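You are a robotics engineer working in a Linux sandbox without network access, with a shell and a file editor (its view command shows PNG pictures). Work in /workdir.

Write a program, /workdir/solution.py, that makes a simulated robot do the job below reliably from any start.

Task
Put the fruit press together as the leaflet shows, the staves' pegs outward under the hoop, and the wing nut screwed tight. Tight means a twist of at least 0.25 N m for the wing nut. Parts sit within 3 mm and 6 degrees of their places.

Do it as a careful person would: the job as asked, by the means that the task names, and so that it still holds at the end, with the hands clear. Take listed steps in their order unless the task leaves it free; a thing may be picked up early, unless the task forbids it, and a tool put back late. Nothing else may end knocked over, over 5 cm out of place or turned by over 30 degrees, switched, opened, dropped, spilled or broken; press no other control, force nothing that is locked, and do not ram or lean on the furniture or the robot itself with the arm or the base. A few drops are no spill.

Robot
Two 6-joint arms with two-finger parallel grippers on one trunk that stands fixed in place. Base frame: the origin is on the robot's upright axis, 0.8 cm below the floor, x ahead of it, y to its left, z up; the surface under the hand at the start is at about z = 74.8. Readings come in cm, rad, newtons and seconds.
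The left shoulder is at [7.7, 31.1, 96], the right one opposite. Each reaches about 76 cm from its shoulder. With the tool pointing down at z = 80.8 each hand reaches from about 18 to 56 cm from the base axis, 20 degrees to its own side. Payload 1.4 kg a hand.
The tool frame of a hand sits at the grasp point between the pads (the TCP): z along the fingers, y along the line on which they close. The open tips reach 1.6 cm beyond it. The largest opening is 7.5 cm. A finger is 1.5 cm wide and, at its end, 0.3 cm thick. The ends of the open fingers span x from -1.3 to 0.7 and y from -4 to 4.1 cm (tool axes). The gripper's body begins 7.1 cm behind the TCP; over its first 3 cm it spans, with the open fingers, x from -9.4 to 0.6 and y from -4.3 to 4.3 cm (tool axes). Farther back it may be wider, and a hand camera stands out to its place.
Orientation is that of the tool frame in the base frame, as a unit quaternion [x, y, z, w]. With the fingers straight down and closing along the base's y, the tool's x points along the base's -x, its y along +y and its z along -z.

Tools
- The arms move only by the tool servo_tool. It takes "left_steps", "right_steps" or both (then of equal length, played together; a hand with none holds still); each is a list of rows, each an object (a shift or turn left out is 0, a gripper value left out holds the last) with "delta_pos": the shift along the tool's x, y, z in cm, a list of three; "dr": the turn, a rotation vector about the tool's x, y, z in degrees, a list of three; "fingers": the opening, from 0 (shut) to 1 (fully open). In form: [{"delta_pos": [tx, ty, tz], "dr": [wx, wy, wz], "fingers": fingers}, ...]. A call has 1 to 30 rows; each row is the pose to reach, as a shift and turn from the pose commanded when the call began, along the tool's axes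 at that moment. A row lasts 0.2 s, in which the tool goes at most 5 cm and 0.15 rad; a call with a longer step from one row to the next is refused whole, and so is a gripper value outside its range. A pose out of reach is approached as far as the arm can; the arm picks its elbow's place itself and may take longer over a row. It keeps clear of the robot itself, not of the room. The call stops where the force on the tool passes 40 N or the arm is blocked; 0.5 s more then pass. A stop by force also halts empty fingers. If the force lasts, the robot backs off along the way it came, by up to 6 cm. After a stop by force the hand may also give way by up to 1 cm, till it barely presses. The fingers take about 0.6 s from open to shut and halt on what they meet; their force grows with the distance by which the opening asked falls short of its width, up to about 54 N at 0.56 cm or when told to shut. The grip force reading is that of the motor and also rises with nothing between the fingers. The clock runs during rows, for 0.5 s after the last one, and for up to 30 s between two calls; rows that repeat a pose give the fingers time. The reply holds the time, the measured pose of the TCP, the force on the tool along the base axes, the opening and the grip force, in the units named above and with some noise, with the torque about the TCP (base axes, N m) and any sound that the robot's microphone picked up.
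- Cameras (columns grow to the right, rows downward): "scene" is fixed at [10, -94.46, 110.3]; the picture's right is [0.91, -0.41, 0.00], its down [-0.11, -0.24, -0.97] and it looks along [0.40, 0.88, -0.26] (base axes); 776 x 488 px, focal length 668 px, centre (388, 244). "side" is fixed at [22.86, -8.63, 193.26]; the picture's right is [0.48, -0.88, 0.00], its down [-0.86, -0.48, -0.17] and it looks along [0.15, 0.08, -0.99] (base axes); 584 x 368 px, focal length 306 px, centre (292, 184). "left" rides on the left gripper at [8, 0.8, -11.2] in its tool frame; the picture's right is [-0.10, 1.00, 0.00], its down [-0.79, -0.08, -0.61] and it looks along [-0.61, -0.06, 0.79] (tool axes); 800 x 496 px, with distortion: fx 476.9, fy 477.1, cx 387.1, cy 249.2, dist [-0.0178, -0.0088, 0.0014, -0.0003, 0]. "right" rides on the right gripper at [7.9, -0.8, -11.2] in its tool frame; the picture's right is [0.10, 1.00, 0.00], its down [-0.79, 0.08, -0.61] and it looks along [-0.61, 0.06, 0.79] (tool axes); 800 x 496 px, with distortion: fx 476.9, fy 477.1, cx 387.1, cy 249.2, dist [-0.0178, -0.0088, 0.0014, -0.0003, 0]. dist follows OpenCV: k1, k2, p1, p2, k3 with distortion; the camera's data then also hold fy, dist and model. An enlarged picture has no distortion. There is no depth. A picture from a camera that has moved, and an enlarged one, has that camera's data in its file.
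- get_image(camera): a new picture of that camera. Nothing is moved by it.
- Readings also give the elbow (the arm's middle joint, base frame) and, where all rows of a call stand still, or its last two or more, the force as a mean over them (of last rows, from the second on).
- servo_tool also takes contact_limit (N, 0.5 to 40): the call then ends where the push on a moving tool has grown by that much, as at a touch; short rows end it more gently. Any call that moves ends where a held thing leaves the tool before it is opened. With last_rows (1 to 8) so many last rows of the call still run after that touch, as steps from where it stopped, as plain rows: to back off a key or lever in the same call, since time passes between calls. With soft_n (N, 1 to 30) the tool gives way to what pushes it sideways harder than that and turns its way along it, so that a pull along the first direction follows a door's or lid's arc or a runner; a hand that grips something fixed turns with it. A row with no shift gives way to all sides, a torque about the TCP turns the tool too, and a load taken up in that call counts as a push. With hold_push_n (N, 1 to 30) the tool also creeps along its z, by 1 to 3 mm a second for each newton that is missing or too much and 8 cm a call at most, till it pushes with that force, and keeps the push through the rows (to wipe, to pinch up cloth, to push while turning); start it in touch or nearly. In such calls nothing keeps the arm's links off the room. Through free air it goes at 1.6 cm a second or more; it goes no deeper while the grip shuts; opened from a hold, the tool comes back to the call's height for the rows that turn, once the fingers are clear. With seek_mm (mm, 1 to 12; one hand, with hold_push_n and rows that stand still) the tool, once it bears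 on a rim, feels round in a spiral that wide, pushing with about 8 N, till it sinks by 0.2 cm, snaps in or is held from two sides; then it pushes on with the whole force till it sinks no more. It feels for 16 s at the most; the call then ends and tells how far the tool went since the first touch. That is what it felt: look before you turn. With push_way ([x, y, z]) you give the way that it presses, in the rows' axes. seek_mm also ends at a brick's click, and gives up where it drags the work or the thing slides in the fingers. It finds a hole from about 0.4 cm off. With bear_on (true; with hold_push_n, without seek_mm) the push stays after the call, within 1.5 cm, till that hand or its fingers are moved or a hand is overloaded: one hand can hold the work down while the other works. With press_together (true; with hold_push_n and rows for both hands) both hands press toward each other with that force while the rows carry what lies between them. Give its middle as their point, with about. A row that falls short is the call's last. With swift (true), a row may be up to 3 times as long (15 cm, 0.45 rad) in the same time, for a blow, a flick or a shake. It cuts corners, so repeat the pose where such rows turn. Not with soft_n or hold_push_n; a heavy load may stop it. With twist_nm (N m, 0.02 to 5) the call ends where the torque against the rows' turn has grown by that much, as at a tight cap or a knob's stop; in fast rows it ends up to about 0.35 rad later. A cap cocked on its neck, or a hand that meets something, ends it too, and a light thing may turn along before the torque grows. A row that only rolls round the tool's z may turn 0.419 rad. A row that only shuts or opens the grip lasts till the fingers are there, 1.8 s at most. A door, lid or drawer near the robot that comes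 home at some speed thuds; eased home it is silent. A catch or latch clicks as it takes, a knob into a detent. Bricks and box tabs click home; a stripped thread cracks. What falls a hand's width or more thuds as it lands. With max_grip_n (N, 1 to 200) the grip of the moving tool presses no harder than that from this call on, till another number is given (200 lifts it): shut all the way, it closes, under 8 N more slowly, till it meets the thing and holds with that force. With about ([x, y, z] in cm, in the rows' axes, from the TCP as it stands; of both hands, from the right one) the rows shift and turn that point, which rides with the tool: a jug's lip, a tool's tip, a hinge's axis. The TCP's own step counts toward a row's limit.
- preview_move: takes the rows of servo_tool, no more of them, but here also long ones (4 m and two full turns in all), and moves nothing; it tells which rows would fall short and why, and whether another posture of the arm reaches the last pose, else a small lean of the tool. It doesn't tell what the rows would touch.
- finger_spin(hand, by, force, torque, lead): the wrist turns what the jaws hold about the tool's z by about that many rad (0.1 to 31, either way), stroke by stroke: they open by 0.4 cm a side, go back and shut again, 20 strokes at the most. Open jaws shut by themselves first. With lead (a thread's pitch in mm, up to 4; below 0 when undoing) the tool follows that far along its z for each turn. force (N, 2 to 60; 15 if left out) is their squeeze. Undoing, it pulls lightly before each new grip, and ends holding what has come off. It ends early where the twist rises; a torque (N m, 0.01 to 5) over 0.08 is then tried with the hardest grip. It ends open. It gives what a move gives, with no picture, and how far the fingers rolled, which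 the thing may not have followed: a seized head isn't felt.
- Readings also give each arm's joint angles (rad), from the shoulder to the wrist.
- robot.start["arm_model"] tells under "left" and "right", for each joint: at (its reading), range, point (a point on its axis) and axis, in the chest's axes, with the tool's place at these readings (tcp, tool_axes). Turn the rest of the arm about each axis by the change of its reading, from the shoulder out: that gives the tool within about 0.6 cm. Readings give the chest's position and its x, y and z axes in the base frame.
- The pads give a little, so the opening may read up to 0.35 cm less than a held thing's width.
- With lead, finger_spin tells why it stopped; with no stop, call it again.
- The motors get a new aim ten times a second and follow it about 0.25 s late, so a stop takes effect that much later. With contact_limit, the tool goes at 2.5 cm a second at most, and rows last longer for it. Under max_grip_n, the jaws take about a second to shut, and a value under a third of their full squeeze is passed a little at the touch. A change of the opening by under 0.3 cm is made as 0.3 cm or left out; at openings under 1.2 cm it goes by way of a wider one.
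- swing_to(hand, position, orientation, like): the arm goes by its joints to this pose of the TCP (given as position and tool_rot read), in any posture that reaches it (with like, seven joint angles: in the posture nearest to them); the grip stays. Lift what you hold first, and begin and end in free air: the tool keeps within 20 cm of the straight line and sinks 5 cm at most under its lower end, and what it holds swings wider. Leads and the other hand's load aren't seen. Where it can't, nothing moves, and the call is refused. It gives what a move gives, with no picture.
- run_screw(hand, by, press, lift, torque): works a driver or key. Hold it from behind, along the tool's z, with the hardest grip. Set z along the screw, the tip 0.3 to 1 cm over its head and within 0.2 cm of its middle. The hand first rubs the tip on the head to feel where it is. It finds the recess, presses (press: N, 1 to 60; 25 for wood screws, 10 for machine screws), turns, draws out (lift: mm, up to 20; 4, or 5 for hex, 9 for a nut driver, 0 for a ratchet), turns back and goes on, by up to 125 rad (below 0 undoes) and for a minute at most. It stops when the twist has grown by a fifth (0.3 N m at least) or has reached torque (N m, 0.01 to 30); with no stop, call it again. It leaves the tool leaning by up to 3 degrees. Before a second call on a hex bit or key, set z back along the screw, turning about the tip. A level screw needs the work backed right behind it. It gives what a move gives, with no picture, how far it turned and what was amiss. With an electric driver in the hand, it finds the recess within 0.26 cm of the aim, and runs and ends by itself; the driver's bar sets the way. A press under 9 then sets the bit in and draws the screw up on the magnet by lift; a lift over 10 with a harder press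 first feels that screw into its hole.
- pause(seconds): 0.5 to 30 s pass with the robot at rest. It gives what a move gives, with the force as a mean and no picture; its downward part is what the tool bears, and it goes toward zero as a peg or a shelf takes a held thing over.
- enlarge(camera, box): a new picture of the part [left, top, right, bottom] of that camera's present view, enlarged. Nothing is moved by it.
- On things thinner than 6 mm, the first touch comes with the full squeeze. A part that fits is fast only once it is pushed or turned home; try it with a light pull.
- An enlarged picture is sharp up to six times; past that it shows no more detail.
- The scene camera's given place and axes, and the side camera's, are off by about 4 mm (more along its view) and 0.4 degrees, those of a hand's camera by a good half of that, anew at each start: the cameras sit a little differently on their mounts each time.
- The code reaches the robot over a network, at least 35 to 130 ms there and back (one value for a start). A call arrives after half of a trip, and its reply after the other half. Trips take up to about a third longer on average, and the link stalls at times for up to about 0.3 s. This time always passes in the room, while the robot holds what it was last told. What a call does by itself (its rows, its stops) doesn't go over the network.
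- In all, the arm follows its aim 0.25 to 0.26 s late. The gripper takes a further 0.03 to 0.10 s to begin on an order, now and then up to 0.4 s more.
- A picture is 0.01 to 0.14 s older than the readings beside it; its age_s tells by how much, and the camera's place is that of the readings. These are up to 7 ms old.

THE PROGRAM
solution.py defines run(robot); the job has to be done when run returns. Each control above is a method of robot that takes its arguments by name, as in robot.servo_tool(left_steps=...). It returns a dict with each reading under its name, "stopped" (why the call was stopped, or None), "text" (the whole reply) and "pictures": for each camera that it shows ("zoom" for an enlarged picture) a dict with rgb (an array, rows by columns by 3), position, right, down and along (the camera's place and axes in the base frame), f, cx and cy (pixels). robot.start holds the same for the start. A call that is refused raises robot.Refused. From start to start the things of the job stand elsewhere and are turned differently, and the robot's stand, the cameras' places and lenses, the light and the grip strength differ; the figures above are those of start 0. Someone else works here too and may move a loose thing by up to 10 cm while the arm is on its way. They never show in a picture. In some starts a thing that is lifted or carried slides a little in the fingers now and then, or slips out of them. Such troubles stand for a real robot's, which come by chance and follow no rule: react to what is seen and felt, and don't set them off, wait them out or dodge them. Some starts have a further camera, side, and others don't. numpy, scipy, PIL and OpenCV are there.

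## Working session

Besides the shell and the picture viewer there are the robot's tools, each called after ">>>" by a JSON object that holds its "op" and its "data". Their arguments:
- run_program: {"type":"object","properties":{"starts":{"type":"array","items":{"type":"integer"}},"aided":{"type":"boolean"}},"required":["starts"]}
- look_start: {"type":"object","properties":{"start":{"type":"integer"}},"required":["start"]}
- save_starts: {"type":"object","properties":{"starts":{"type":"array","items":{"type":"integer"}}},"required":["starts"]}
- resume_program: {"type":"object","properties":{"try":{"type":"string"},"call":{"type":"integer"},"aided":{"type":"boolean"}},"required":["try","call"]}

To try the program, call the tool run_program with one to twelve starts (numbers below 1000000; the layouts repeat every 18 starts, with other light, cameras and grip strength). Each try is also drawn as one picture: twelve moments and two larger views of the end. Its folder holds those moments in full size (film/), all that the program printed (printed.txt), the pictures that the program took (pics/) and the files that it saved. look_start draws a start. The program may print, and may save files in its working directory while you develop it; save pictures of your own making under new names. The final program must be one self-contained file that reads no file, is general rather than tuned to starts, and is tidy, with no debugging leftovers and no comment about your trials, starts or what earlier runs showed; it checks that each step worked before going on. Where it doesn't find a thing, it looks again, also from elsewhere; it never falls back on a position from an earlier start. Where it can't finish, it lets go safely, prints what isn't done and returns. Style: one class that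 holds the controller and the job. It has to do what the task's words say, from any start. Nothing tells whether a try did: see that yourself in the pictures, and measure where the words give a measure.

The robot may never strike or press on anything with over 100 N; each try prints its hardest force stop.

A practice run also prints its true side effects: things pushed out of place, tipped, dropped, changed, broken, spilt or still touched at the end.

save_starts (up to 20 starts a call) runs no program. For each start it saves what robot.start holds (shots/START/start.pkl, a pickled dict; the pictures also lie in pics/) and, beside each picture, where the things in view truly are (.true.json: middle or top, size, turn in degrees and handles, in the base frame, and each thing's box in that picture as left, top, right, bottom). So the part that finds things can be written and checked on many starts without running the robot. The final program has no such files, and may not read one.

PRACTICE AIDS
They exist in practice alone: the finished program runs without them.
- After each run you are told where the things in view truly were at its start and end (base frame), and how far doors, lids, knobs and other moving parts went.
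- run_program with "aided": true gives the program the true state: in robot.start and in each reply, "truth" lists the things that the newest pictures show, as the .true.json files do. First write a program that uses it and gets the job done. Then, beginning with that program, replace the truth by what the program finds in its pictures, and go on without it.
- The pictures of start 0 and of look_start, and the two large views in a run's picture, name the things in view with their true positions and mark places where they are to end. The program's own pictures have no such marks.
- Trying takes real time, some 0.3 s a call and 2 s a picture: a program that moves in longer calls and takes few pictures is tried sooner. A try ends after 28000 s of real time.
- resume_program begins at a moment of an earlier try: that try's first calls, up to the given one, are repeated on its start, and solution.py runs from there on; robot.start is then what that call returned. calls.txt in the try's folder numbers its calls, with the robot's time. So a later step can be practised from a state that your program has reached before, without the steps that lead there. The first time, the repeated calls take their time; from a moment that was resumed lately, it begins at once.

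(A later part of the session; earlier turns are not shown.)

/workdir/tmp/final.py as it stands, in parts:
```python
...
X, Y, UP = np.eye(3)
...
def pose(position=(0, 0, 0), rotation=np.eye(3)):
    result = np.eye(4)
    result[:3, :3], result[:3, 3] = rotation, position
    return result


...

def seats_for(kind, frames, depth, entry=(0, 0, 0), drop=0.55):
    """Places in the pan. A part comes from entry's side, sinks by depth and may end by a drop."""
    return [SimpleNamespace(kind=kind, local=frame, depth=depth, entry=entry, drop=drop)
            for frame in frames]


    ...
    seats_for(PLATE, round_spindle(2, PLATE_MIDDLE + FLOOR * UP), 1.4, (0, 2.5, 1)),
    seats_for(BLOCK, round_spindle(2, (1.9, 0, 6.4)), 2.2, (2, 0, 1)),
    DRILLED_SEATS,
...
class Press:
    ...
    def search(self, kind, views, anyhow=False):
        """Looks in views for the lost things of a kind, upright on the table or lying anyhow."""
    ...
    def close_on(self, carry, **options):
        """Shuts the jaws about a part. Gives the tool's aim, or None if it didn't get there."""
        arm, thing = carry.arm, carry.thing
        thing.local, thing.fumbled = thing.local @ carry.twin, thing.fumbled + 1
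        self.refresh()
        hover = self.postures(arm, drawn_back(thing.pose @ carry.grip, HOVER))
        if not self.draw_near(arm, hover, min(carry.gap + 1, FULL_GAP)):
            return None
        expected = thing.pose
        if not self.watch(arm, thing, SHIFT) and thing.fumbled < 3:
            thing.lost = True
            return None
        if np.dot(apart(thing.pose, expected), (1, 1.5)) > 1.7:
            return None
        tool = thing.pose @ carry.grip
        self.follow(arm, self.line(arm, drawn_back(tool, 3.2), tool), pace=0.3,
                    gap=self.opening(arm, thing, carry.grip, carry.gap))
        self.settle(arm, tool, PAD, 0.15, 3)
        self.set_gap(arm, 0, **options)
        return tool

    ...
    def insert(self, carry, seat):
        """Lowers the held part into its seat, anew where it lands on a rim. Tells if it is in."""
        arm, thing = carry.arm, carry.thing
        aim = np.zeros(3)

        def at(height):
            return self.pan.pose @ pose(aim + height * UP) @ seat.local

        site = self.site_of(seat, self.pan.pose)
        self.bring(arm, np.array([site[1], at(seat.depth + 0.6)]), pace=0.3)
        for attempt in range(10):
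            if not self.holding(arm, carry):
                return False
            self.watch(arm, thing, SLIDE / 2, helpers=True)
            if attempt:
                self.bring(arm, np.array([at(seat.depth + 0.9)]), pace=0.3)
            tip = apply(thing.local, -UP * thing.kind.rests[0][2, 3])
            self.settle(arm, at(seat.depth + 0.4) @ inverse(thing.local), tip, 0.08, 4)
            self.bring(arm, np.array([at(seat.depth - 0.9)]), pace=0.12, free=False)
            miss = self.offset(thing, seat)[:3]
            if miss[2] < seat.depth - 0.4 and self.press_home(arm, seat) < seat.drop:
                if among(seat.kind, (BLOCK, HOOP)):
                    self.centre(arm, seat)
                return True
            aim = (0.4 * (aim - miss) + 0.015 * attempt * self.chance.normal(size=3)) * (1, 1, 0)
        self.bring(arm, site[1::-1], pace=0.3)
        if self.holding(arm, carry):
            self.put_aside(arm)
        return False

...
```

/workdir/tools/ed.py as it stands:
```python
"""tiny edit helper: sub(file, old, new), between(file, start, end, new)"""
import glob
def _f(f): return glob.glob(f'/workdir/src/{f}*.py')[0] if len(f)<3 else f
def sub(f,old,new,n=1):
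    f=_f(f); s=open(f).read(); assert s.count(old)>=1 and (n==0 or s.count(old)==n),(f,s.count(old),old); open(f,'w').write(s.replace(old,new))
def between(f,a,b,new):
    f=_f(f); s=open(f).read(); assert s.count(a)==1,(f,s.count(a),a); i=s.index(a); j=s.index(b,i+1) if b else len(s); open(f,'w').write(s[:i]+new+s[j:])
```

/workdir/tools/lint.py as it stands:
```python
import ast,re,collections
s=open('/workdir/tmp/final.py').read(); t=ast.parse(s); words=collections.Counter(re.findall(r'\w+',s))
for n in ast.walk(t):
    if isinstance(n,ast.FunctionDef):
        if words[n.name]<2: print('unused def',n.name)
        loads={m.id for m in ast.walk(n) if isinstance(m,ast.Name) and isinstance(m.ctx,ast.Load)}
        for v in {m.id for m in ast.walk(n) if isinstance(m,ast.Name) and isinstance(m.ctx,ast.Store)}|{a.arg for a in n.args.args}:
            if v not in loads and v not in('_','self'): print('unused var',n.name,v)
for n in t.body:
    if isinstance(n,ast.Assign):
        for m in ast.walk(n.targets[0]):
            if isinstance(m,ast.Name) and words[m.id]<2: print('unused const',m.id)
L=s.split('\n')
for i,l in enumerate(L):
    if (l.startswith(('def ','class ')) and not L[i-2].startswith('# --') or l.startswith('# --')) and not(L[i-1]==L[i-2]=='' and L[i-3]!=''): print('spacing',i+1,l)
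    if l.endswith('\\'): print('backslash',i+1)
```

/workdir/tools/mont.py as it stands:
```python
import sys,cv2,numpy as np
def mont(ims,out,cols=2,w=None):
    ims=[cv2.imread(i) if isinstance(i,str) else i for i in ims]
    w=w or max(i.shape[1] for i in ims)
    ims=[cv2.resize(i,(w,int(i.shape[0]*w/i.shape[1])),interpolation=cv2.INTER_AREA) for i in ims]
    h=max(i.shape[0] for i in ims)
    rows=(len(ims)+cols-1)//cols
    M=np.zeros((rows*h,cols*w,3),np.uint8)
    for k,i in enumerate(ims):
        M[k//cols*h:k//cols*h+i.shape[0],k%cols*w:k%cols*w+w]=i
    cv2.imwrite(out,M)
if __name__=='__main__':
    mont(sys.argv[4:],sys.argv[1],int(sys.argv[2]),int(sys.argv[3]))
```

```bash
cd /workdir; for r in runs/065_*; do echo "$r mend:$(grep -c 'mended hoop' $r/log.txt) $(grep 'refit .* 0.62 ' $r/log.txt | awk '{print $3,$4,$5,$6}' | tr '\n' ';' | cut -c1-170)"; done; grep -h "mended hoop" runs/065_*/log.txt | cut -c1-120; ./lg 065_start276 160 | grep -B14 "PUT ASIDE" | cut -c1-160;  ./lg 065_start283 160 | grep -B8 "PUT ASIDE" | cut -c1-160
```

```text
runs/065_start272 mend:0 stave 0.62 0.67 [-0.1;stave 0.62 0.67 [;
runs/065_start273 mend:1 
runs/065_start274 mend:4 
runs/065_start275 mend:0 
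runs/065_start276 mend:0 
runs/065_start277 mend:2 
runs/065_start278 mend:2 beech block 0.62 0.66;
runs/065_start279 mend:1 
runs/065_start280 mend:0 hoop 0.62 0.63 [;
runs/065_start281 mend:0 
runs/065_start282 mend:1 
runs/065_start283 mend:0 
[996|641|322] mended hoop [-0.12  0.05  0.1 ] [-0.16  0.04  0.04  0.04 -0.17  0.16]
[1011|658|342] mended hoop [-0.34  0.09  0.05] [-0.26  0.09  0.07  0.15 -0.54 -0.67]
[1035|680|352] mended hoop [-0.26  0.09  0.07] [-0.21 -0.02  0.07  0.15 -0.35 -0.01]
[1063|708|365] mended hoop [-0.21 -0.02  0.07] [-0.22 -0.1   0.05  0.1  -0.26  0.54]
[1087|730|375] mended hoop [-0.22 -0.1   0.05] [-0.09 -0.06  0.06  0.38 -0.17 -0.02]
[910|606|323] mended hoop [-0.12 -0.    0.18] [-0.19 -0.03  0.06  0.1  -0.28  0.84]
[934|631|336] mended hoop [-0.19 -0.03  0.06] [-0.1   0.06  0.03  0.09  0.01  0.24]
[1021|651|340] mended hoop [-0.27  0.01  0.23] [-0.22 -0.1   0.12  0.83 -0.4  -0.93]
[1040|671|350] mended hoop [-0.22 -0.1   0.12] [-0.07 -0.07  0.08  0.29 -0.55 -0.11]
[1207|752|365] mended hoop [0.17 0.04 0.03] [ 0.07 -0.04  0.03 -0.01  0.26 -0.18]
[934|594|311] mended hoop [-0.04  0.    0.11] [-0.08 -0.    0.03 -0.02  0.07 -0.34]
[151|93|134] drag [('l', [35.0, -0.0], 60, 1.2), ('l', [33.0, 2.0], 60, 1.2)]
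[153|94|134]   drag 9 [0.4 0.3 0.1] 1 [9.7, -7.1, -8.7] 1.13
[155|95|134]   drag 9.2 [0.4 0.1 0.1] 2 [11.8, -2.9, -8.6] 1.13
[174|105|140] pan [34.  3.] shift [0. 0. 0.] 24.0 [24.]
[174|105|140] CHECKPOINT after draw_pan_near 105
[174|105|140] CHECKPOINT before half plate 105
[174|105|140] plan half plate 5.8 [('r', [33.0, -35.0], 0, 1.4), ('r', [34.0, 5.0], 0, 1.4)]
[205|116|142]   in hand [ 0.01  0.    1.21 -0.45 -2.53 -0.08]
[211|118|143]   in hand [-0.    0.    1.23 -0.42 -2.62 -0.02]
[211|118|143] swing right
[216|121|144]   in hand [-0.    0.01  1.23 -0.36 -2.54 -0.01]
[216|121|144] swing right
[221|124|145]   in hand [-0.    0.01  1.23 -0.3  -2.44  0.  ]
[221|124|145] swing right
[225|129|148] PUT ASIDE half plate
[458|264|175]   try 2 aim [0.09 0.05] hover [ 0.22 -0.07  2.64] -> [ 0.03  0.1   2.13 -0.01  0.06  0.28] [5.0, -2.9, 9.6]
[470|273|178]   try 3 aim [ 0.03 -0.05] hover [-0.01 -0.09  2.55] -> [ 0.07 -0.09  2.09  0.01  0.   -0.06] [3.1, -0.2, 7.4]
[477|279|181]   try 4 aim [-0.    0.01] hover [0.03 0.02 2.7 ] -> [-0.11 -0.05  2.16 -0.11  0.23  0.02] [6.1, -2.5, 9.7]
[489|288|184]   try 5 aim [0.04 0.02] hover [-0.02 -0.24  2.57] -> [-0.05 -0.21  2.15 -0.4   0.28  0.08] [3.4, -2.5, 8.8]
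[499|296|187]   try 6 aim [ 0.03 -0.02] hover [0.03 0.02 2.58] -> [ 0.07 -0.04  2.15 -0.14 -0.18  0.03] [4.4, -1.9, 7.5]
[510|305|190]   try 7 aim [-0.12  0.01] hover [-0.23  0.05  2.54] -> [-0.08 -0.02  2.14 -0.12  0.05 -0.01] [5.4, -2.4, 10.3]
[517|311|193]   try 8 aim [-0.11 -0.2 ] hover [-0.1  -0.15  2.61] -> [-0.12 -0.28  2.15 -0.3  -0.03 -0.09] [1.9, -1.5, 7.3]
[528|320|196]   try 9 aim [-0.    0.02] hover [-0.   -0.09  2.63] -> [-0.11 -0.04  2.13 -0.08  0.13 -0.07] [1.0, -0.1, 5.6]
[531|321|196] PUT ASIDE beech block
```

```bash
cd /workdir && sed -n '/CHECKPOINT before half plate/,/PUT ASIDE/p' runs/065_start276/log.txt | cut -c1-190 | tail -32; echo; ./lg 065_start283 170 | sed -n '/before half plate/,/before drilled/p' | grep -v "try [3-8]" | cut -c1-150; python3 tools/mont.py tmp/a.jpg 3 520 runs/065_start283/dbg/{194,195,196}.jpg runs/065_start276/dbg/{141,142,144}.jpg
```

```text
[201|112|141]    settle [0.28 0.04 0.07] 0.4
[202|113|141]    follow right [-3.  2.  6.  1. -0.  0.] [ -8. -24.  14.   0.   4.   4.] [-0.31 -0.04 -0.13]
[204|114|141]   gripped 1.33 1.4 58.6
[205|115|141]    follow right [ 0.  1.  1.  1. -1.  0.] [ -1. -24. -18.  20.   3.   7.] [-0.07  0.03 -0.03]
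[205|116|141]    fits [('win', 0.47, 0.3), ('pan', 0.84, 0.07)]
[205|116|142]   watch half plate 0.9 0.59
[205|116|142]   in hand [ 0.01  0.    1.21 -0.45 -2.53 -0.08]
[205|116|142]    route 0.06 0.89 2.28 [3.4 2.2]
[211|117|142]    follow right [  2.  -1. -13. -87.   5.  -2.] [  7.  24. -18.  20. -10. -14.] [ 1.27  1.92 -0.02]
[211|118|142]    fits [('pan', 0.77, 0.16)]
[211|118|143]   watch half plate 0.74 0.59
[211|118|143]   in hand [-0.    0.    1.23 -0.42 -2.62 -0.02]
[211|118|143] swing right
[212|119|143]    route 0.06 0.97 2.12 [2.3 2.2]
[216|120|143]    follow right [   0.  -64.  110. -143.   -2.   -3.] [ -7.  24. -16.  22.  15. -14.] [1.09 1.68 0.11]
[216|121|143]    fits [('hoo', 0.4, 0.56), ('pan', 0.29, 0.16), ('sta', 0.16, 0.71), ('sta', 0.15, 0.77), ('sta', 0.19, 0.66), ('sta', 0.22, 0.4), ('rac', 0.18, 0.03)]
[216|121|144]   watch half plate 0.73 0.58
[216|121|144]   in hand [-0.    0.01  1.23 -0.36 -2.54 -0.01]
[216|121|144] swing right
[217|122|144]    route 0.06 0.93 2.15 [2.1 2.2]
[221|123|144]    follow right [ -2.  13. -27. -89.  -3.  -1.] [ -7.  26. -18.  24.  15.  13.] [ 1.4   2.01 -0.36]
[221|124|144]    fits [('hoo', 0.39, 0.54), ('pan', 0.29, 0.16), ('sta', 0.16, 0.71), ('sta', 0.08, 0.65), ('sta', 0.21, 0.39), ('rac', 0.09, 0.03)]
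[221|124|145]   watch half plate 0.8 0.58
[221|124|145]   in hand [-0.    0.01  1.23 -0.3  -2.44  0.  ]
[221|124|145] swing right
[222|125|145]    route 0.06 1.01 1.88 [1.6 2.2]
[225|126|145]    follow right [ -1. -17.  23. -96.  -2.  -3.] [  6.  24. -16.  26.  16. -13.] [ 1.17  1.65 -0.08]
[225|129|145]    fits [('pan', 0.76, 0.16)]
[225|129|146]    fits [('pan', 0.79, 0.34)]
[225|129|147]    fits [('pan', 0.89, 0.46)]
[225|129|148]   watch half plate 0.76 1.5
[225|129|148] PUT ASIDE half plate

[258|141|137] CHECKPOINT before half plate 141
[258|141|137] plan half plate 10.1 [('r', [51.0, -38.0], 30, 1.4), ('r', [37.0, 9.0], 30, 1.4)]
[279|147|139]   in hand [ 0.01 -0.02 -0.03  0.1   1.22 -0.3 ]
[285|150|140]   in hand [-0.   -0.02 -0.05  0.13  0.84 -0.47]
[296|159|143]   try 0 aim [0. 0.] hover [0.05 0.07 1.82] -> [-0.2  -0.11  0.66 -0.07 -0.05  0.28] [0.5, -0.4, 2.8]
[298|160|143]   down 0 [ 0.12  0.   -0.02  0.04  0.02  0.05] [-0.7, -0.5, 5.0]
[303|166|146]   LEFT half plate [ 0.13 -0.03 -0.02  0.28 -0.08  0.05]
[303|166|146] plan half plate 19.0 [('r', [70.0, -31.0], 50, 2.9), ('r', [43.0, -7.0], 50, 2.9), ('l', [43.0, -7.0], 0, 1.4), ('l', [41.0, 9.0], 0, 1.
[317|174|148]   in hand [-0.07 -0.01  0.09 -0.05 -0.35  0.13]
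[321|176|149]   in hand [-0.07 -0.01  0.09 -0.04 -0.36  0.05]
[330|182|150] plan half plate 6.4 [('l', [43.0, -7.0], 0, 1.4), ('l', [41.0, 9.0], 0, 1.4)]
[351|193|152]   in hand [ 0.19  0.   -0.07  0.07 -0.63  0.08]
[356|195|153]   in hand [ 0.18 -0.01 -0.05  0.02 -0.38 -0.03]
[367|204|156]   try 0 aim [0. 0.] hover [-0.12 -0.09  1.38] -> [-0.07 -0.12  0.68 -0.45  0.17  0.01] [1.0, 0.6, 3.9]
[369|205|156]   down 0 [-0.09 -0.11  0.62 -0.33  0.28  0.01] [2.7, 0.1, 8.3]
[371|206|156]   down 3 [-0.04 -0.13  0.58 -0.33  0.05  0.01] [6.4, -1.8, 13.9]
[373|207|156]   down 6 [-0.13 -0.11  0.51 -0.33  0.39  0.  ] [6.1, -0.6, 15.9]
[379|213|159]   LEFT half plate [-0.11 -0.05 -0.04 -0.03 -0.01 -0.31]
[379|213|159] CHECKPOINT before beech block 213
[379|213|159] plan beech block 10.5 [('r', [38.0, -14.0], 0, 2.2), ('r', [32.0, -5.0], 0, 2.2), ('l', [32.0, -5.0], 0, 2.2), ('l', [39.0, 7.0], 0, 2.2
[396|220|161]   in hand [ 0.03 -0.04  0.06  0.36 -0.06 -0.32]
[399|222|162]   in hand [ 0.04 -0.04  0.03  0.52  0.01 -0.23]
[407|228|163] plan beech block 6.1 [('l', [32.0, -6.0], 1, 2.2), ('l', [39.0, 7.0], 0, 2.2)]
[421|235|165]   in hand [-0.07 -0.01  0.2  -0.16 -1.24 -0.31]
[424|237|166]   in hand [-0.05  0.01  0.17 -0.41 -1.   -0.25]
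[436|246|169]   try 0 aim [0. 0.] hover [-0.06 -0.02  2.53] -> [-0.01 -0.05  2.06 -0.09 -0.07  0.11] [5.8, -2.9, 10.9]
[448|255|172]   try 1 aim [0.   0.02] hover [ 0.02 -0.28  2.51] -> [-0.16 -0.03  2.14 -0.08  0.22  0.16] [1.8, -0.9, 6.4]
[458|264|175]   try 2 aim [0.09 0.05] hover [ 0.22 -0.07  2.64] -> [ 0.03  0.1   2.13 -0.01  0.06  0.28] [5.0, -2.9, 9.6]
[528|320|196]   try 9 aim [-0.    0.02] hover [-0.   -0.09  2.63] -> [-0.11 -0.04  2.13 -0.08  0.13 -0.07] [1.0, -0.1, 5.6]
[531|321|196] PUT ASIDE beech block
[547|329|197] plan beech block 8.8 [('l', [32.0, 63.0], 1, 2.2), ('l', [39.0, 7.0], 0, 2.2)]
[556|335|199]   in hand [-0.05 -0.01  0.3  -0.17  0.34 -0.16]
[562|338|200]   in hand [-0.04  0.    0.29 -0.24  0.58 -0.21]
[574|347|203]   try 0 aim [0. 0.] hover [-0.03  0.09  2.63] -> [ 0.01 -0.19  2.09 -0.2   0.12 -0.11] [5.1, -3.7, 9.0]
[585|356|206]   try 1 aim [-0.    0.08] hover [0.03 0.11 2.75] -> [-0.02  0.03  2.1  -0.11  0.14 -0.  ] [2.7, -0.6, 8.1]
[597|365|209]   try 2 aim [-0.    0.04] hover [-0.02 -0.04  2.65] -> [ 0.02  0.02  2.15  0.08 -0.09  0.12] [3.0, -1.4, 6.7]
[643|401|221]   down 0 [-0.13 -0.08  0.01 -0.09  0.03 -0.08] [1.7, -1.6, 4.9]
[643|404|224]   centre [-0.   -0.18  0.02 -0.   -0.09 -0.24] [1.7, -1.6, 4.9]
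[648|410|227]   centre [ 0.2   0.11  0.02  0.25 -0.17 -0.22] [2.0, -0.7, 1.6]
[653|416|230]   centre [ 0.15  0.04  0.02  0.29 -0.15 -0.25] [1.6, -2.0, 1.0]
[658|422|233]   centre [ 0.15  0.04  0.04  0.16 -0.06 -0.25] [4.4, -2.7, 1.4]
[668|431|236]   LEFT beech block [ 0.01 -0.12  0.    0.29 -1.6   0.05]
[668|431|236] plan beech block 17.8 [('l', [67.0, -9.0], 60, 2.2), ('l', [32.0, -5.0], 60, 2.2), ('l', [32.0, -5.0], 0, 2.2), ('l', [39.0, 11.0], 0, 2
[684|440|238]   in hand [ 0.09  0.02 -0.09 -0.11 -0.13  0.37]
[688|442|239]   in hand [ 0.12  0.02 -0.1  -0.1   0.15  0.3 ]
[697|448|240] plan beech block 6.7 [('l', [32.0, -6.0], 0, 2.2), ('l', [39.0, 11.0], 0, 2.2)]
[707|454|242]   in hand [-0.12 -0.01  0.11 -0.26  0.02 -0.18]
[712|456|243]   in hand [-0.12  0.    0.09 -0.52 -0.16 -0.2 ]
[725|465|246]   try 0 aim [0. 0.] hover [-0.    0.1   2.67] -> [-0.03  0.05  2.1   0.22 -0.13  0.04] [-1.2, 0.4, 6.1]
[734|472|249]   try 1 aim [ 0.01 -0.02] hover [0.02 0.01 2.6 ] -> [ 0.05 -0.03  2.19 -0.09  0.04  0.08] [3.9, -0.6, 10.6]
[745|481|252]   try 2 aim [-0.03 -0.02] hover [-0.   -0.06  2.59] -> [-0.09  0.13  1.44 -0.05 -0.13  0.32] [0.5, -1.1, 2.7]
[747|482|252]   down 0 [-0.01 -0.05  0.04 -0.27  0.22 -0.04] [3.0, -0.7, 6.1]
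[747|485|255]   centre [-0.04 -0.06  0.02 -0.14  0.49  0.08] [3.0, -0.7, 6.1]
[753|491|258]   LEFT beech block [-0.11 -0.09 -0.04  0.16  2.04 -0.05]
[753|491|258] CHECKPOINT before drilled block 491
```

View /workdir/tmp/a.jpg

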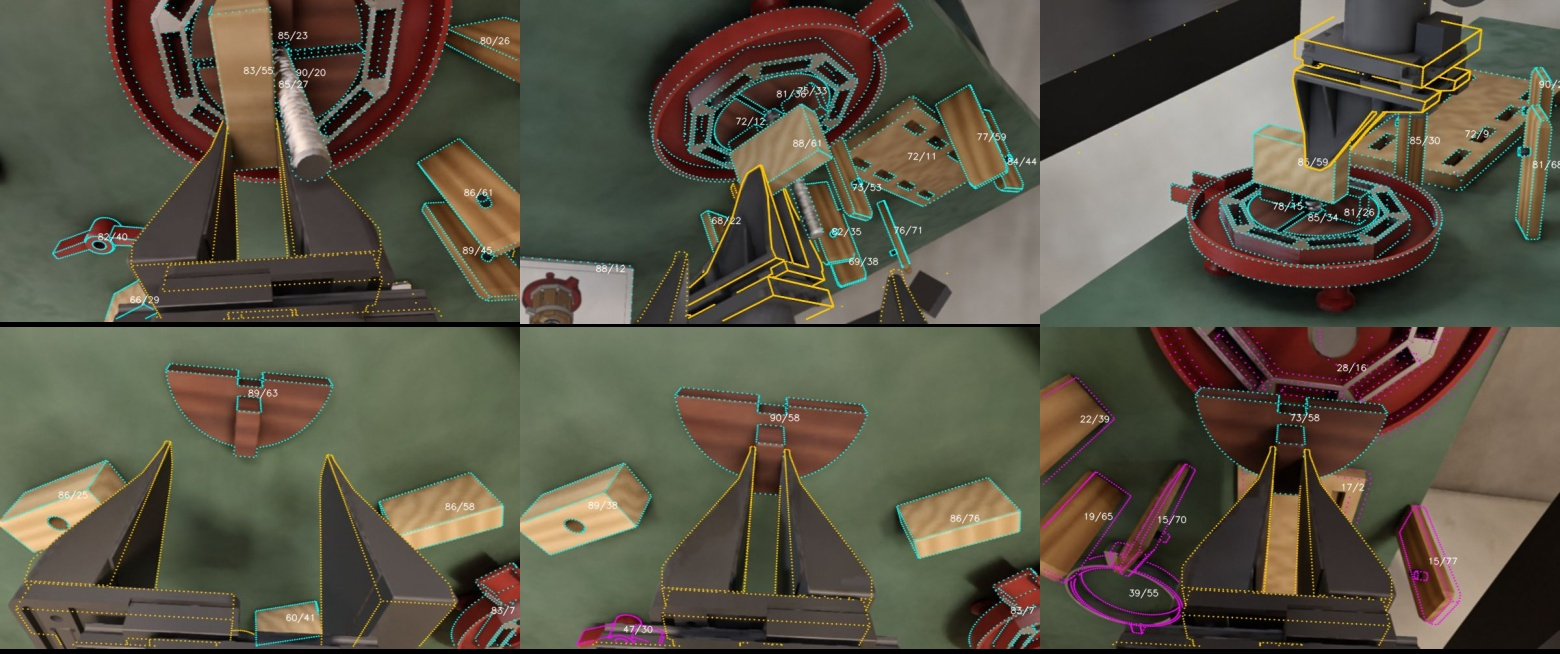

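```bash
cd /workdir && cat > tmp/tries.py <<'E'
import sys,re,glob,collections
T=collections.defaultdict(list)
for f in sorted(glob.glob(f'runs/{sys.argv[1]}*/log.txt')):
    kind=None;n=0
    for l in open(f):
        m=re.search(r'\] plan ([a-z ]+) \d',l)
        if m:
            if n: T[kind].append(n)
            kind=m.group(1);n=0
        if re.search(r'\]   try \d',l): n+=1
    if n: T[kind].append(n)
for k,v in T.items(): print(k,len(v),round(sum(v)/len(v),2),sorted(collections.Counter(v).items()))
E
python3 tmp/tries.py 065; python3 tmp/tries.py 059
```

```text
half plate 26 1.0 [(1, 26)]
beech block 25 2.36 [(1, 16), (2, 2), (3, 3), (4, 1), (7, 1), (9, 1), (10, 1)]
drilled block 12 1.0 [(1, 12)]
stave 97 1.59 [(1, 63), (2, 18), (3, 11), (4, 3), (5, 2)]
hoop 12 1.08 [(1, 11), (2, 1)]
disc 12 1.33 [(1, 8), (2, 4)]
wing nut 12 1.08 [(1, 11), (2, 1)]
half plate 24 1.0 [(1, 24)]
beech block 25 1.2 [(1, 21), (2, 3), (3, 1)]
drilled block 12 1.0 [(1, 12)]
stave 97 1.48 [(1, 66), (2, 20), (3, 8), (4, 1), (5, 2)]
hoop 13 1.0 [(1, 13)]
disc 12 1.0 [(1, 12)]
wing nut 12 1.33 [(1, 9), (2, 2), (3, 1)]
```

```bash
cd /workdir && cat > tmp/e.py <<'E'
from ed import *
sub('e','''def seats_for(kind, frames, depth, entry=(0, 0, 0), drop=0.55):
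    """Places in the pan. A part comes from entry's side, sinks by depth and may end by a drop."""
    return [SimpleNamespace(kind=kind, local=frame, depth=depth, entry=entry, drop=drop)
            for frame in frames]
''','''def seats_for(kind, frames, depth, entry=(0, 0, 0), drop=0.55, berth=0.0):
    """Places in the pan.

    A part comes from entry's side, keeps a berth (along its x) from the seat's rim, sinks by depth
    and may end by a drop.
    """
    return [SimpleNamespace(kind=kind, local=frame, depth=depth, entry=entry, drop=drop,
                            berth=berth * frame[:3, 0]) for frame in frames]
''')
sub('e','2.2, (2, 0, 1)),','2.2, (2, 0, 1), berth=0.3),')
sub('j','''        arm, thing = carry.arm, carry.thing
        aim = np.zeros(3)

        def at(height):
            return self.pan.pose @ pose(aim + height * UP) @ seat.local
''','''        arm, thing = carry.arm, carry.thing
        aim = seat.berth

        def at(height):
            return self.pan.pose @ pose(aim + height * UP) @ seat.local
''')
sub('j','''self.chance.normal(size=3)) * (1, 1, 0)
''','''self.chance.normal(size=3)) * (1, 1, 0)
            aim += seat.berth
''')
E
./py tmp/e.py; ./build final; cp solution.py tmp/final.py; python3 tools/lint.py; ./res; cp -r src old/src_c13b
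```

```text
2585 lines
unused def __init__
2717 lines
```

>>> {"op": "run_program", "data": {"starts": [284,285,286,287,288,289,301,294]}}

```text
start 284: the program ran to its end; ended at 1565 s after 1000 calls; force stops 0; side effects: none; picture: runs/066_start284/film.png
truly, at the start (base frame, cm): press pan middle [42.1, 5.0, 80.5], turned 100.0 degrees; oak stave middle [33.5, 49.0, 78.0], turned 178.0 degrees; oak stave middle [40.3, 19.3, 78.0], turned 51.0 degrees; oak stave middle [39.3, 50.9, 78.0], turned 63.0 degrees; oak stave middle [24.7, 18.8, 78.0], turned -25.0 degrees; oak stave middle [23.0, 39.0, 78.0], turned -89.0 degrees; oak stave middle [35.6, 35.9, 78.4], turned -83.0 degrees; oak stave middle [58.1, 7.2, 78.0], turned -8.0 degrees; oak stave middle [27.4, 48.6, 78.0], turned -166.0 degrees; steel hoop middle [50.2, 37.2, 73.8], turned 95.0 degrees; half plate middle [34.0, -19.1, 74.8], turned 95.0 degrees; beech block middle [59.2, -24.4, 75.0], turned -12.0 degrees; half plate middle [48.7, -28.7, 74.8], turned -31.0 degrees; beech block middle [55.8, -38.2, 75.0], turned -113.0 degrees; drilled block middle [45.1, -41.4, 74.8], turned 29.0 degrees; iron disc middle [59.6, -12.1, 73.6], turned -99.0 degrees
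truly, at the end (base frame, cm): press pan middle [38.3, 3.7, 80.5], turned 102.0 degrees; oak stave middle [43.2, 4.7, 81.0], turned 102.0 degrees; oak stave middle [33.6, -1.8, 81.0], turned -33.0 degrees; oak stave middle [38.3, -2.7, 81.0], turned 12.0 degrees; oak stave middle [42.3, 0.0, 81.0], turned 57.0 degrees; oak stave middle [35.7, 9.5, 81.0], turned -168.0 degrees; oak stave middle [30.9, 2.1, 81.0], turned -78.0 degrees; oak stave middle [31.8, 6.9, 81.0], turned -124.0 degrees; oak stave middle [40.4, 8.7, 81.0], turned 148.0 degrees; steel hoop middle [37.0, 3.3, 84.0], turned 102.0 degrees; half plate middle [34.6, 3.0, 77.8], turned 102.0 degrees; beech block middle [36.6, 5.3, 79.4], turned 102.0 degrees; half plate middle [39.5, 4.0, 77.8], turned -79.0 degrees; beech block middle [37.4, 1.5, 79.4], turned -79.0 degrees; drilled block middle [37.0, 3.5, 83.2], turned 102.0 degrees; iron disc middle [37.1, 3.5, 85.6], turned -11.0 degrees
[1559|998|415] nut [ -0.01   0.    14.7    0.22  -0.22 119.12] True
The press is put together and tight.
[1565|1000|415] END real 2793 cpu 178

start 285: the program ran to its end; ended at 1561 s after 947 calls; force stops 0; side effects: none; picture: runs/066_start285/film.png
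truly, at the start (base frame, cm): press pan middle [54.5, -0.3, 82.4], turned -159.0 degrees; oak stave middle [27.0, 43.3, 79.9], turned 80.0 degrees; oak stave middle [30.2, 17.0, 79.9], turned 173.0 degrees; oak stave middle [32.8, 4.4, 79.9], turned -17.0 degrees; oak stave middle [33.6, -7.7, 79.9], turned -79.0 degrees; oak stave middle [46.5, 50.4, 79.9], turned 164.0 degrees; oak stave middle [34.6, 46.3, 79.9], turned -143.0 degrees; oak stave middle [48.8, 44.6, 79.9], turned -168.0 degrees; oak stave middle [34.7, 11.3, 79.9], turned 8.0 degrees; steel hoop middle [59.9, 27.8, 75.7], turned -72.0 degrees; half plate middle [45.8, -21.1, 76.7], turned 131.0 degrees; beech block middle [34.1, -18.0, 76.9], turned 24.0 degrees; half plate middle [34.1, -36.7, 76.7], turned -103.0 degrees; beech block middle [43.4, -33.2, 76.9], turned 138.0 degrees; drilled block middle [65.0, -40.7, 76.7], turned -162.0 degrees; iron disc middle [65.2, -29.6, 75.5], turned -17.0 degrees
truly, at the end (base frame, cm): press pan middle [38.6, -2.4, 82.4], turned -139.0 degrees; oak stave middle [39.0, -9.7, 82.9], turned -4.0 degrees; oak stave middle [35.3, 1.4, 82.9], turned -140.0 degrees; oak stave middle [34.7, -7.5, 82.9], turned -49.0 degrees; oak stave middle [39.9, 2.9, 82.9], turned 176.0 degrees; oak stave middle [33.2, -2.9, 82.9], turned -95.0 degrees; oak stave middle [43.6, -8.1, 82.9], turned 41.0 degrees; oak stave middle [44.2, 0.7, 82.9], turned 132.0 degrees; oak stave middle [45.7, -3.9, 82.9], turned 86.0 degrees; steel hoop middle [39.4, -3.5, 85.8], turned 41.0 degrees; half plate middle [37.8, -1.4, 79.7], turned 41.0 degrees; beech block middle [38.1, -4.6, 81.3], turned -139.0 degrees; half plate middle [41.1, -5.2, 79.7], turned -139.0 degrees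; beech block middle [40.9, -2.1, 81.3], turned 41.0 degrees; drilled block middle [39.4, -3.4, 85.1], turned -139.0 degrees; iron disc middle [39.5, -3.3, 87.5], turned 33.0 degrees
[1017|641|316] MISSED hoop
[1017|642|317] LOOK FOR hoop [60. 27.  0.] 0
[1039|653|327] LOOK FOR hoop [60. 27.  0.] 0
[1553|944|422] nut [ 0.01  0.01 14.68 -0.19 -0.04  9.92] True
The press is put together and tight.
[1561|947|422] END real 2684 cpu 214

start 286: the program ran to its end; ended at 1492 s after 881 calls; force stops 0; side effects: none; picture: runs/066_start286/film.png
truly, at the start (base frame, cm): press pan middle [50.6, -6.2, 82.1], turned -85.0 degrees; oak stave middle [33.3, 40.4, 79.6], turned -80.0 degrees; oak stave middle [31.7, 13.9, 79.6], turned 15.0 degrees; oak stave middle [29.9, 22.4, 79.6], turned 115.0 degrees; oak stave middle [34.3, -0.3, 79.6], turned -137.0 degrees; oak stave middle [40.8, 32.4, 80.0], turned -85.0 degrees; oak stave middle [58.5, 8.6, 79.6], turned 106.0 degrees; oak stave middle [44.7, 6.9, 79.6], turned 0.0 degrees; oak stave middle [32.0, 5.8, 79.6], turned -35.0 degrees; steel hoop middle [65.9, 25.5, 75.4], turned 90.0 degrees; half plate middle [37.1, -25.8, 76.4], turned 174.0 degrees; beech block middle [48.1, -22.2, 76.6], turned -152.0 degrees; half plate middle [44.9, -48.8, 76.4], turned 133.0 degrees; beech block middle [63.8, -33.4, 76.6], turned -178.0 degrees; drilled block middle [44.5, -35.1, 76.4], turned -9.0 degrees; iron disc middle [56.7, -21.6, 75.2], turned 13.0 degrees
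truly, at the end (base frame, cm): press pan middle [36.8, -8.4, 82.1], turned -62.0 degrees; oak stave middle [40.9, -13.4, 82.6], turned 27.0 degrees; oak stave middle [43.9, -9.7, 82.6], turned 73.0 degrees; oak stave middle [35.1, -2.3, 82.6], turned -151.0 degrees; oak stave middle [43.5, -4.9, 82.6], turned 117.0 degrees; oak stave middle [36.1, -13.9, 82.6], turned -18.0 degrees; oak stave middle [32.0, -6.0, 82.6], turned -108.0 degrees; oak stave middle [32.4, -10.8, 82.6], turned -63.0 degrees; oak stave middle [39.9, -1.8, 82.6], turned 163.0 degrees; steel hoop middle [38.0, -7.9, 85.5], turned 117.0 degrees; half plate middle [40.2, -6.7, 79.4], turned -62.0 degrees; beech block middle [37.1, -6.2, 81.0], turned 118.0 degrees; half plate middle [35.8, -8.9, 79.4], turned 118.0 degrees; beech block middle [38.9, -9.5, 81.0], turned 117.0 degrees; drilled block middle [37.9, -7.8, 84.8], turned -62.0 degrees; iron disc middle [37.9, -7.9, 87.2], turned -159.0 degrees
[415|231|180] MISSED beech block
[432|241|183] MISSED beech block
[432|241|183] LOOK FOR beech block [ 64. -32.   1.] 0
[463|258|193] MISSED beech block
[463|258|193] LOOK FOR beech block [ 67. -26.   1.] 0
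[987|601|318] nudge hoop [-9.   0.6  0.   0.   0.   0. ] [-0.03  1.28  0.65  1.06  1.47  1.11]
[996|604|319] nudge hoop [-4.7 -3.4  0.   0.   0.   1.3] [-0.14  1.15  0.96  0.41  1.23 -0.49]
[1029|612|320] LOOK FOR hoop [61. 23.  0.] 0
[1486|879|413] nut [ 0.    0.   14.68  0.34  0.38 67.  ] True
The press is put together and tight.
[1492|881|413] END real 2449 cpu 217

start 287: the program ran to its end; ended at 2070 s after 1219 calls; force stops 0; side effects: none; picture: runs/066_start287/film.png
truly, at the start (base frame, cm): press pan middle [49.0, 15.9, 81.9], turned -85.0 degrees; oak stave middle [30.9, 55.5, 79.4], turned -123.0 degrees; oak stave middle [38.8, 59.1, 79.4], turned -147.0 degrees; oak stave middle [29.3, 35.2, 79.4], turned 137.0 degrees; oak stave middle [26.8, 41.7, 79.4], turned -39.0 degrees; oak stave middle [50.5, 36.0, 79.4], turned 158.0 degrees; oak stave middle [48.0, 53.0, 79.4], turned -77.0 degrees; oak stave middle [49.9, 45.6, 79.4], turned -45.0 degrees; oak stave middle [30.4, 16.2, 79.4], turned 3.0 degrees; steel hoop middle [63.8, 47.3, 75.2], turned 113.0 degrees; half plate middle [50.7, -15.9, 76.3], turned 81.0 degrees; beech block middle [44.0, -0.3, 76.4], turned -175.0 degrees; half plate middle [40.6, -19.4, 76.3], turned 95.0 degrees; beech block middle [55.5, 0.6, 76.4], turned -107.0 degrees; drilled block middle [66.7, -9.3, 76.2], turned 99.0 degrees; iron disc middle [74.5, -30.8, 75.0], turned -167.0 degrees
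truly, at the end (base frame, cm): press pan middle [38.8, 16.0, 81.9], turned -66.0 degrees; oak stave middle [37.5, 22.3, 82.4], turned -156.0 degrees; oak stave middle [34.3, 14.0, 82.4], turned -66.0 degrees; oak stave middle [42.3, 22.4, 82.4], turned 159.0 degrees; oak stave middle [37.7, 10.7, 82.4], turned -21.0 degrees; oak stave middle [45.8, 19.0, 82.4], turned 113.0 degrees; oak stave middle [34.2, 18.8, 82.4], turned -111.0 degrees; oak stave middle [42.4, 11.1, 82.5], turned 24.0 degrees; oak stave middle [45.8, 14.2, 82.5], turned 68.0 degrees; steel hoop middle [40.0, 16.6, 85.4], turned -66.0 degrees; half plate middle [42.3, 17.6, 79.2], turned -67.0 degrees; beech block middle [41.0, 14.8, 80.8], turned -66.0 degrees; half plate middle [37.7, 15.6, 79.2], turned 114.0 degrees; beech block middle [39.3, 18.4, 80.8], turned -67.0 degrees; drilled block middle [40.0, 16.6, 84.6], turned -68.0 degrees; iron disc middle [40.1, 16.6, 87.0], turned 6.0 degrees
[166|87|128]   peg -1.59 0.0 -1.59
[319|145|145] LOOK FOR half plate [35. -0.  0.] 1
[630|369|244] nudge drilled block [ 1.8 -0.6  0.  -0.   0.  -1. ] [ 0.48  1.09  1.57 -0.59  1.73 -0.99]
[666|379|245] LOOK FOR drilled block [69. -9.  1.] 0
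[675|387|254] tow drilled block 6.9 [('r', [70.0, -9.0], 47, 5.152577541373049), ('r', [60.0, -13.0], 47, 5.15
[707|398|255] LOOK FOR drilled block [ 59. -13.   1.] 0
[717|407|264] LOOK FOR hoop [64. 48.  0.] 2
[828|468|295] UNDO drilled block for beech block
[930|540|323] LOOK FOR pan [40. 17.  0.] 2
[940|548|332] PUT ASIDE stave
[1000|580|345] UNDO stave for drilled block
[1026|595|349] UNDO stave for drilled block
[1050|609|353] mend block [-0.03 -0.22 -0.19  1.17 -0.08 22.64]
[1254|753|409] MISSED stave
[1397|849|442] nudge hoop [-5.6  1.6  0.  -0.   0.  -1.3] [-0.11  1.22  0.9   0.56  1.49 -1.62]
[1434|858|444] LOOK FOR hoop [58. 50.  0.] 0
[1485|893|465] nudge disc [-9.   0.1  0.   0.   0.   0. ] [-0.01  1.35  0.74  0.4   1.79  1.78]
[1521|904|466] LOOK FOR disc [ 66. -31.   0.] 0
[1530|912|475] nudge disc [-9.  0.  0.  0.  0.  0.] [-0.08  1.23  0.82  0.72  1.57  1.48]
[1569|922|476] LOOK FOR disc [ 58. -30.   0.] 0
[2065|1217|565] nut [  -0.03   -0.01   14.7    -0.05    0.74 -170.12] True
The press is put together and tight.
[2069|1219|565] END real 3136 cpu 309

start 288: the program ran to its end; ended at 1630 s after 937 calls; force stops 0; side effects: none; picture: runs/066_start288/film.png
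truly, at the start (base frame, cm): press pan middle [45.4, -2.7, 80.9], turned 3.0 degrees; oak stave middle [47.9, 25.9, 78.4], turned -79.0 degrees; oak stave middle [32.5, 25.3, 78.4], turned -13.0 degrees; oak stave middle [67.3, 15.9, 78.4], turned 139.0 degrees; oak stave middle [56.7, 14.4, 78.4], turned 73.0 degrees; oak stave middle [31.4, 13.0, 78.4], turned -87.0 degrees; oak stave middle [43.1, 31.0, 78.8], turned -87.0 degrees; oak stave middle [34.9, 47.2, 78.4], turned -78.0 degrees; oak stave middle [44.2, 46.2, 78.4], turned -19.0 degrees; steel hoop middle [71.3, 30.6, 74.2], turned -83.0 degrees; half plate middle [38.7, -21.2, 75.2], turned 130.0 degrees; beech block middle [77.1, -32.5, 75.4], turned 91.0 degrees; half plate middle [34.0, -38.0, 75.2], turned 112.0 degrees; beech block middle [46.3, -34.9, 75.4], turned 174.0 degrees; drilled block middle [51.2, -22.6, 75.2], turned 41.0 degrees; iron disc middle [64.3, -45.9, 74.0], turned 90.0 degrees
truly, at the end (base frame, cm): press pan middle [39.6, -8.4, 80.9], turned -14.0 degrees; oak stave middle [46.0, -8.6, 81.4], turned 76.0 degrees; oak stave middle [34.4, -10.4, 81.4], turned -59.0 degrees; oak stave middle [33.8, -5.7, 81.4], turned -104.0 degrees; oak stave middle [43.1, -12.5, 81.4], turned 31.0 degrees; oak stave middle [41.4, -1.1, 81.4], turned 166.0 degrees; oak stave middle [36.6, -1.8, 81.4], turned -149.0 degrees; oak stave middle [45.3, -3.9, 81.4], turned 121.0 degrees; oak stave middle [38.4, -13.3, 81.4], turned -14.0 degrees; steel hoop middle [39.8, -7.2, 84.4], turned -14.0 degrees; half plate middle [39.3, -9.6, 78.2], turned 166.0 degrees; beech block middle [38.2, -6.6, 79.8], turned 166.0 degrees; half plate middle [40.6, -4.5, 78.2], turned -14.0 degrees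; beech block middle [41.8, -7.6, 79.8], turned 166.0 degrees; drilled block middle [39.9, -7.2, 83.6], turned -14.0 degrees; iron disc middle [40.0, -7.0, 86.0], turned 101.0 degrees
[157|98|130]   peg -0.58 2.41 -2.99
[1088|639|318] nudge hoop [-4.2 -3.9  0.   0.  -0.   1.3] [-0.19  1.25  0.92  0.35  1.64  1.63]
[1130|650|319] LOOK FOR hoop [66. 27.  0.] 0
[1621|934|410] nut [   0.01   -0.     14.7    -0.18    0.13 -109.45] True
The press is put together and tight.
[1629|937|410] END real 2582 cpu 201

start 289: the program ran to its end; ended at 1712 s after 1033 calls; force stops 0; side effects: none; picture: runs/066_start289/film.png
truly, at the start (base frame, cm): press pan middle [52.9, -8.0, 82.0], turned -95.0 degrees; oak stave middle [44.1, 41.5, 79.5], turned -118.0 degrees; oak stave middle [35.9, 8.7, 79.5], turned 140.0 degrees; oak stave middle [51.2, 26.6, 79.5], turned -92.0 degrees; oak stave middle [36.6, -13.3, 79.5], turned 0.0 degrees; oak stave middle [52.4, 14.7, 79.5], turned -47.0 degrees; oak stave middle [41.2, 33.1, 79.5], turned -14.0 degrees; oak stave middle [49.1, 35.8, 79.5], turned 125.0 degrees; oak stave middle [37.8, -0.4, 79.5], turned -115.0 degrees; steel hoop middle [69.6, 18.5, 75.3], turned 71.0 degrees; half plate middle [42.2, -46.0, 76.3], turned -81.0 degrees; beech block middle [63.2, -60.7, 76.5], turned 25.0 degrees; half plate middle [56.5, -45.9, 76.3], turned -83.0 degrees; beech block middle [47.5, -36.1, 76.5], turned -115.0 degrees; drilled block middle [69.2, -46.7, 76.3], turned -82.0 degrees; iron disc middle [48.7, -27.0, 75.1], turned 97.0 degrees
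truly, at the end (base frame, cm): press pan middle [41.7, -13.6, 82.0], turned -94.0 degrees; oak stave middle [43.4, -7.3, 82.5], turned 177.0 degrees; oak stave middle [47.2, -18.4, 82.5], turned 41.0 degrees; oak stave middle [36.8, -13.3, 82.5], turned -94.0 degrees; oak stave middle [49.3, -14.1, 82.5], turned 87.0 degrees; oak stave middle [38.3, -17.8, 82.5], turned -49.0 degrees; oak stave middle [38.8, -8.9, 82.5], turned -138.0 degrees; oak stave middle [42.6, -19.8, 82.5], turned -4.0 degrees; oak stave middle [47.7, -9.6, 82.5], turned 131.0 degrees; steel hoop middle [43.0, -13.6, 85.5], turned -93.0 degrees; half plate middle [45.6, -13.8, 79.3], turned -94.0 degrees; beech block middle [43.0, -15.5, 80.9], turned 86.0 degrees; half plate middle [40.5, -13.6, 79.3], turned 86.0 degrees; beech block middle [43.0, -11.6, 80.9], turned -94.0 degrees; drilled block middle [42.9, -13.7, 84.7], turned 87.0 degrees; iron disc middle [42.9, -13.7, 87.1], turned 171.0 degrees
[260|145|141] LOOK FOR stave [41. 34.  1.] 2
[587|358|223] nudge drilled block [ 1.5  1.1  0.  -0.  -0.   1. ] [-0.4   1.13  1.16  0.03  1.48  0.97]
[613|365|224] LOOK FOR drilled block [ 70. -45.   1.] 0
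[1166|733|360] nudge hoop [-3.2  4.9  0.   0.  -0.  -1.3] [ 0.36  1.2   0.98  0.37  1.49 -1.65]
[1203|742|361] LOOK FOR hoop [66. 24.  0.] 0
[1707|1031|455] nut [  0.03  -0.04  14.7    0.03   0.41 158.34] True
The press is put together and tight.
[1711|1033|455] END real 2712 cpu 220

start 301: the program ran to its end; ended at 1542 s after 912 calls; force stops 0; side effects: none; picture: runs/066_start301/film.png
truly, at the start (base frame, cm): press pan middle [49.5, 9.2, 82.0], turned -87.0 degrees; oak stave middle [28.6, 31.6, 79.5], turned 177.0 degrees; oak stave middle [46.5, 31.4, 79.5], turned -55.0 degrees; oak stave middle [39.3, 22.6, 79.5], turned -85.0 degrees; oak stave middle [34.4, 9.6, 79.5], turned 28.0 degrees; oak stave middle [56.4, 25.2, 79.5], turned -92.0 degrees; oak stave middle [49.9, 22.9, 79.5], turned -53.0 degrees; oak stave middle [45.3, 48.5, 79.5], turned 75.0 degrees; oak stave middle [27.4, 37.3, 79.5], turned -70.0 degrees; steel hoop middle [64.5, 42.9, 75.3], turned 52.0 degrees; half plate middle [34.0, -1.2, 76.3], turned 77.0 degrees; beech block middle [67.1, -9.1, 76.5], turned -147.0 degrees; half plate middle [70.0, -31.3, 76.3], turned -42.0 degrees; beech block middle [37.7, -13.7, 76.5], turned 58.0 degrees; drilled block middle [39.0, -29.4, 76.3], turned -79.0 degrees; iron disc middle [46.5, -17.9, 75.1], turned 5.0 degrees
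truly, at the end (base frame, cm): press pan middle [38.0, 8.7, 82.0], turned -90.0 degrees; oak stave middle [45.6, 8.7, 82.5], turned 90.0 degrees; oak stave middle [39.3, 2.4, 82.5], turned 0.0 degrees; oak stave middle [39.2, 15.1, 82.5], turned -179.0 degrees; oak stave middle [34.9, 4.2, 82.5], turned -45.0 degrees; oak stave middle [34.7, 13.2, 82.5], turned -134.0 degrees; oak stave middle [43.7, 4.3, 82.5], turned 45.0 degrees; oak stave middle [33.0, 8.6, 82.5], turned -90.0 degrees; oak stave middle [43.7, 13.1, 82.5], turned 136.0 degrees; steel hoop middle [39.2, 8.8, 85.4], turned -89.0 degrees; half plate middle [42.0, 8.7, 79.3], turned -89.0 degrees; beech block middle [39.3, 10.5, 80.9], turned -90.0 degrees; half plate middle [36.8, 8.7, 79.3], turned 90.0 degrees; beech block middle [39.2, 6.7, 80.9], turned 91.0 degrees; drilled block middle [39.4, 8.8, 84.7], turned 91.0 degrees; iron disc middle [39.4, 8.7, 87.1], turned 77.0 degrees
[1537|911|385] nut [  0.03   0.    14.7    0.29  -0.21 -19.24] True
The press is put together and tight.
[1542|912|385] END real 2474 cpu 175

start 294: the program ran to its end; ended at 1544 s after 911 calls; force stops 0; side effects: none; picture: runs/066_start294/film.png
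truly, at the start (base frame, cm): press pan middle [35.0, -1.5, 81.2], turned -17.0 degrees; oak stave middle [24.1, 22.1, 78.7], turned 81.0 degrees; oak stave middle [38.3, 46.0, 78.7], turned -40.0 degrees; oak stave middle [57.5, 4.0, 78.7], turned -78.0 degrees; oak stave middle [27.3, 32.5, 78.7], turned -51.0 degrees; oak stave middle [53.6, 20.1, 78.7], turned 132.0 degrees; oak stave middle [52.1, 11.2, 78.7], turned 118.0 degrees; oak stave middle [60.0, 14.9, 78.7], turned 46.0 degrees; oak stave middle [45.8, 18.7, 78.7], turned -130.0 degrees; steel hoop middle [56.6, 37.8, 74.5], turned -99.0 degrees; half plate middle [56.1, -7.0, 75.5], turned 39.0 degrees; beech block middle [31.7, -19.3, 75.7], turned 59.0 degrees; half plate middle [33.5, -35.5, 75.5], turned -61.0 degrees; beech block middle [51.3, -17.9, 75.7], turned -130.0 degrees; drilled block middle [47.0, -42.5, 75.5], turned -33.0 degrees; iron disc middle [60.3, -18.8, 74.3], turned 169.0 degrees
truly, at the end (base frame, cm): press pan middle [34.8, -3.2, 81.2], turned -4.0 degrees; oak stave middle [35.3, 4.4, 81.7], turned 176.0 degrees; oak stave middle [30.2, -6.0, 81.7], turned -50.0 degrees; oak stave middle [39.0, -6.7, 81.7], turned 41.0 degrees; oak stave middle [34.5, -8.2, 81.7], turned -4.0 degrees; oak stave middle [41.2, -2.4, 81.7], turned 86.0 degrees; oak stave middle [30.8, 2.8, 81.7], turned -139.0 degrees; oak stave middle [28.7, -1.5, 81.7], turned -94.0 degrees; oak stave middle [39.7, 2.2, 81.7], turned 131.0 degrees; steel hoop middle [34.9, -1.9, 84.7], turned 176.0 degrees; half plate middle [34.7, -4.4, 78.5], turned 176.0 degrees; beech block middle [36.9, -2.2, 80.1], turned 176.0 degrees; half plate middle [35.2, 0.5, 78.5], turned -4.0 degrees; beech block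 middle [33.0, -1.9, 80.1], turned -4.0 degrees; drilled block middle [35.0, -2.0, 83.9], turned -4.0 degrees; iron disc middle [35.0, -1.9, 86.3], turned 170.0 degrees
[1539|909|400] nut [-0.01  0.01 14.69  0.53  0.42 39.95] True
The press is put together and tight.
[1544|911|400] END real 2469 cpu 182
```

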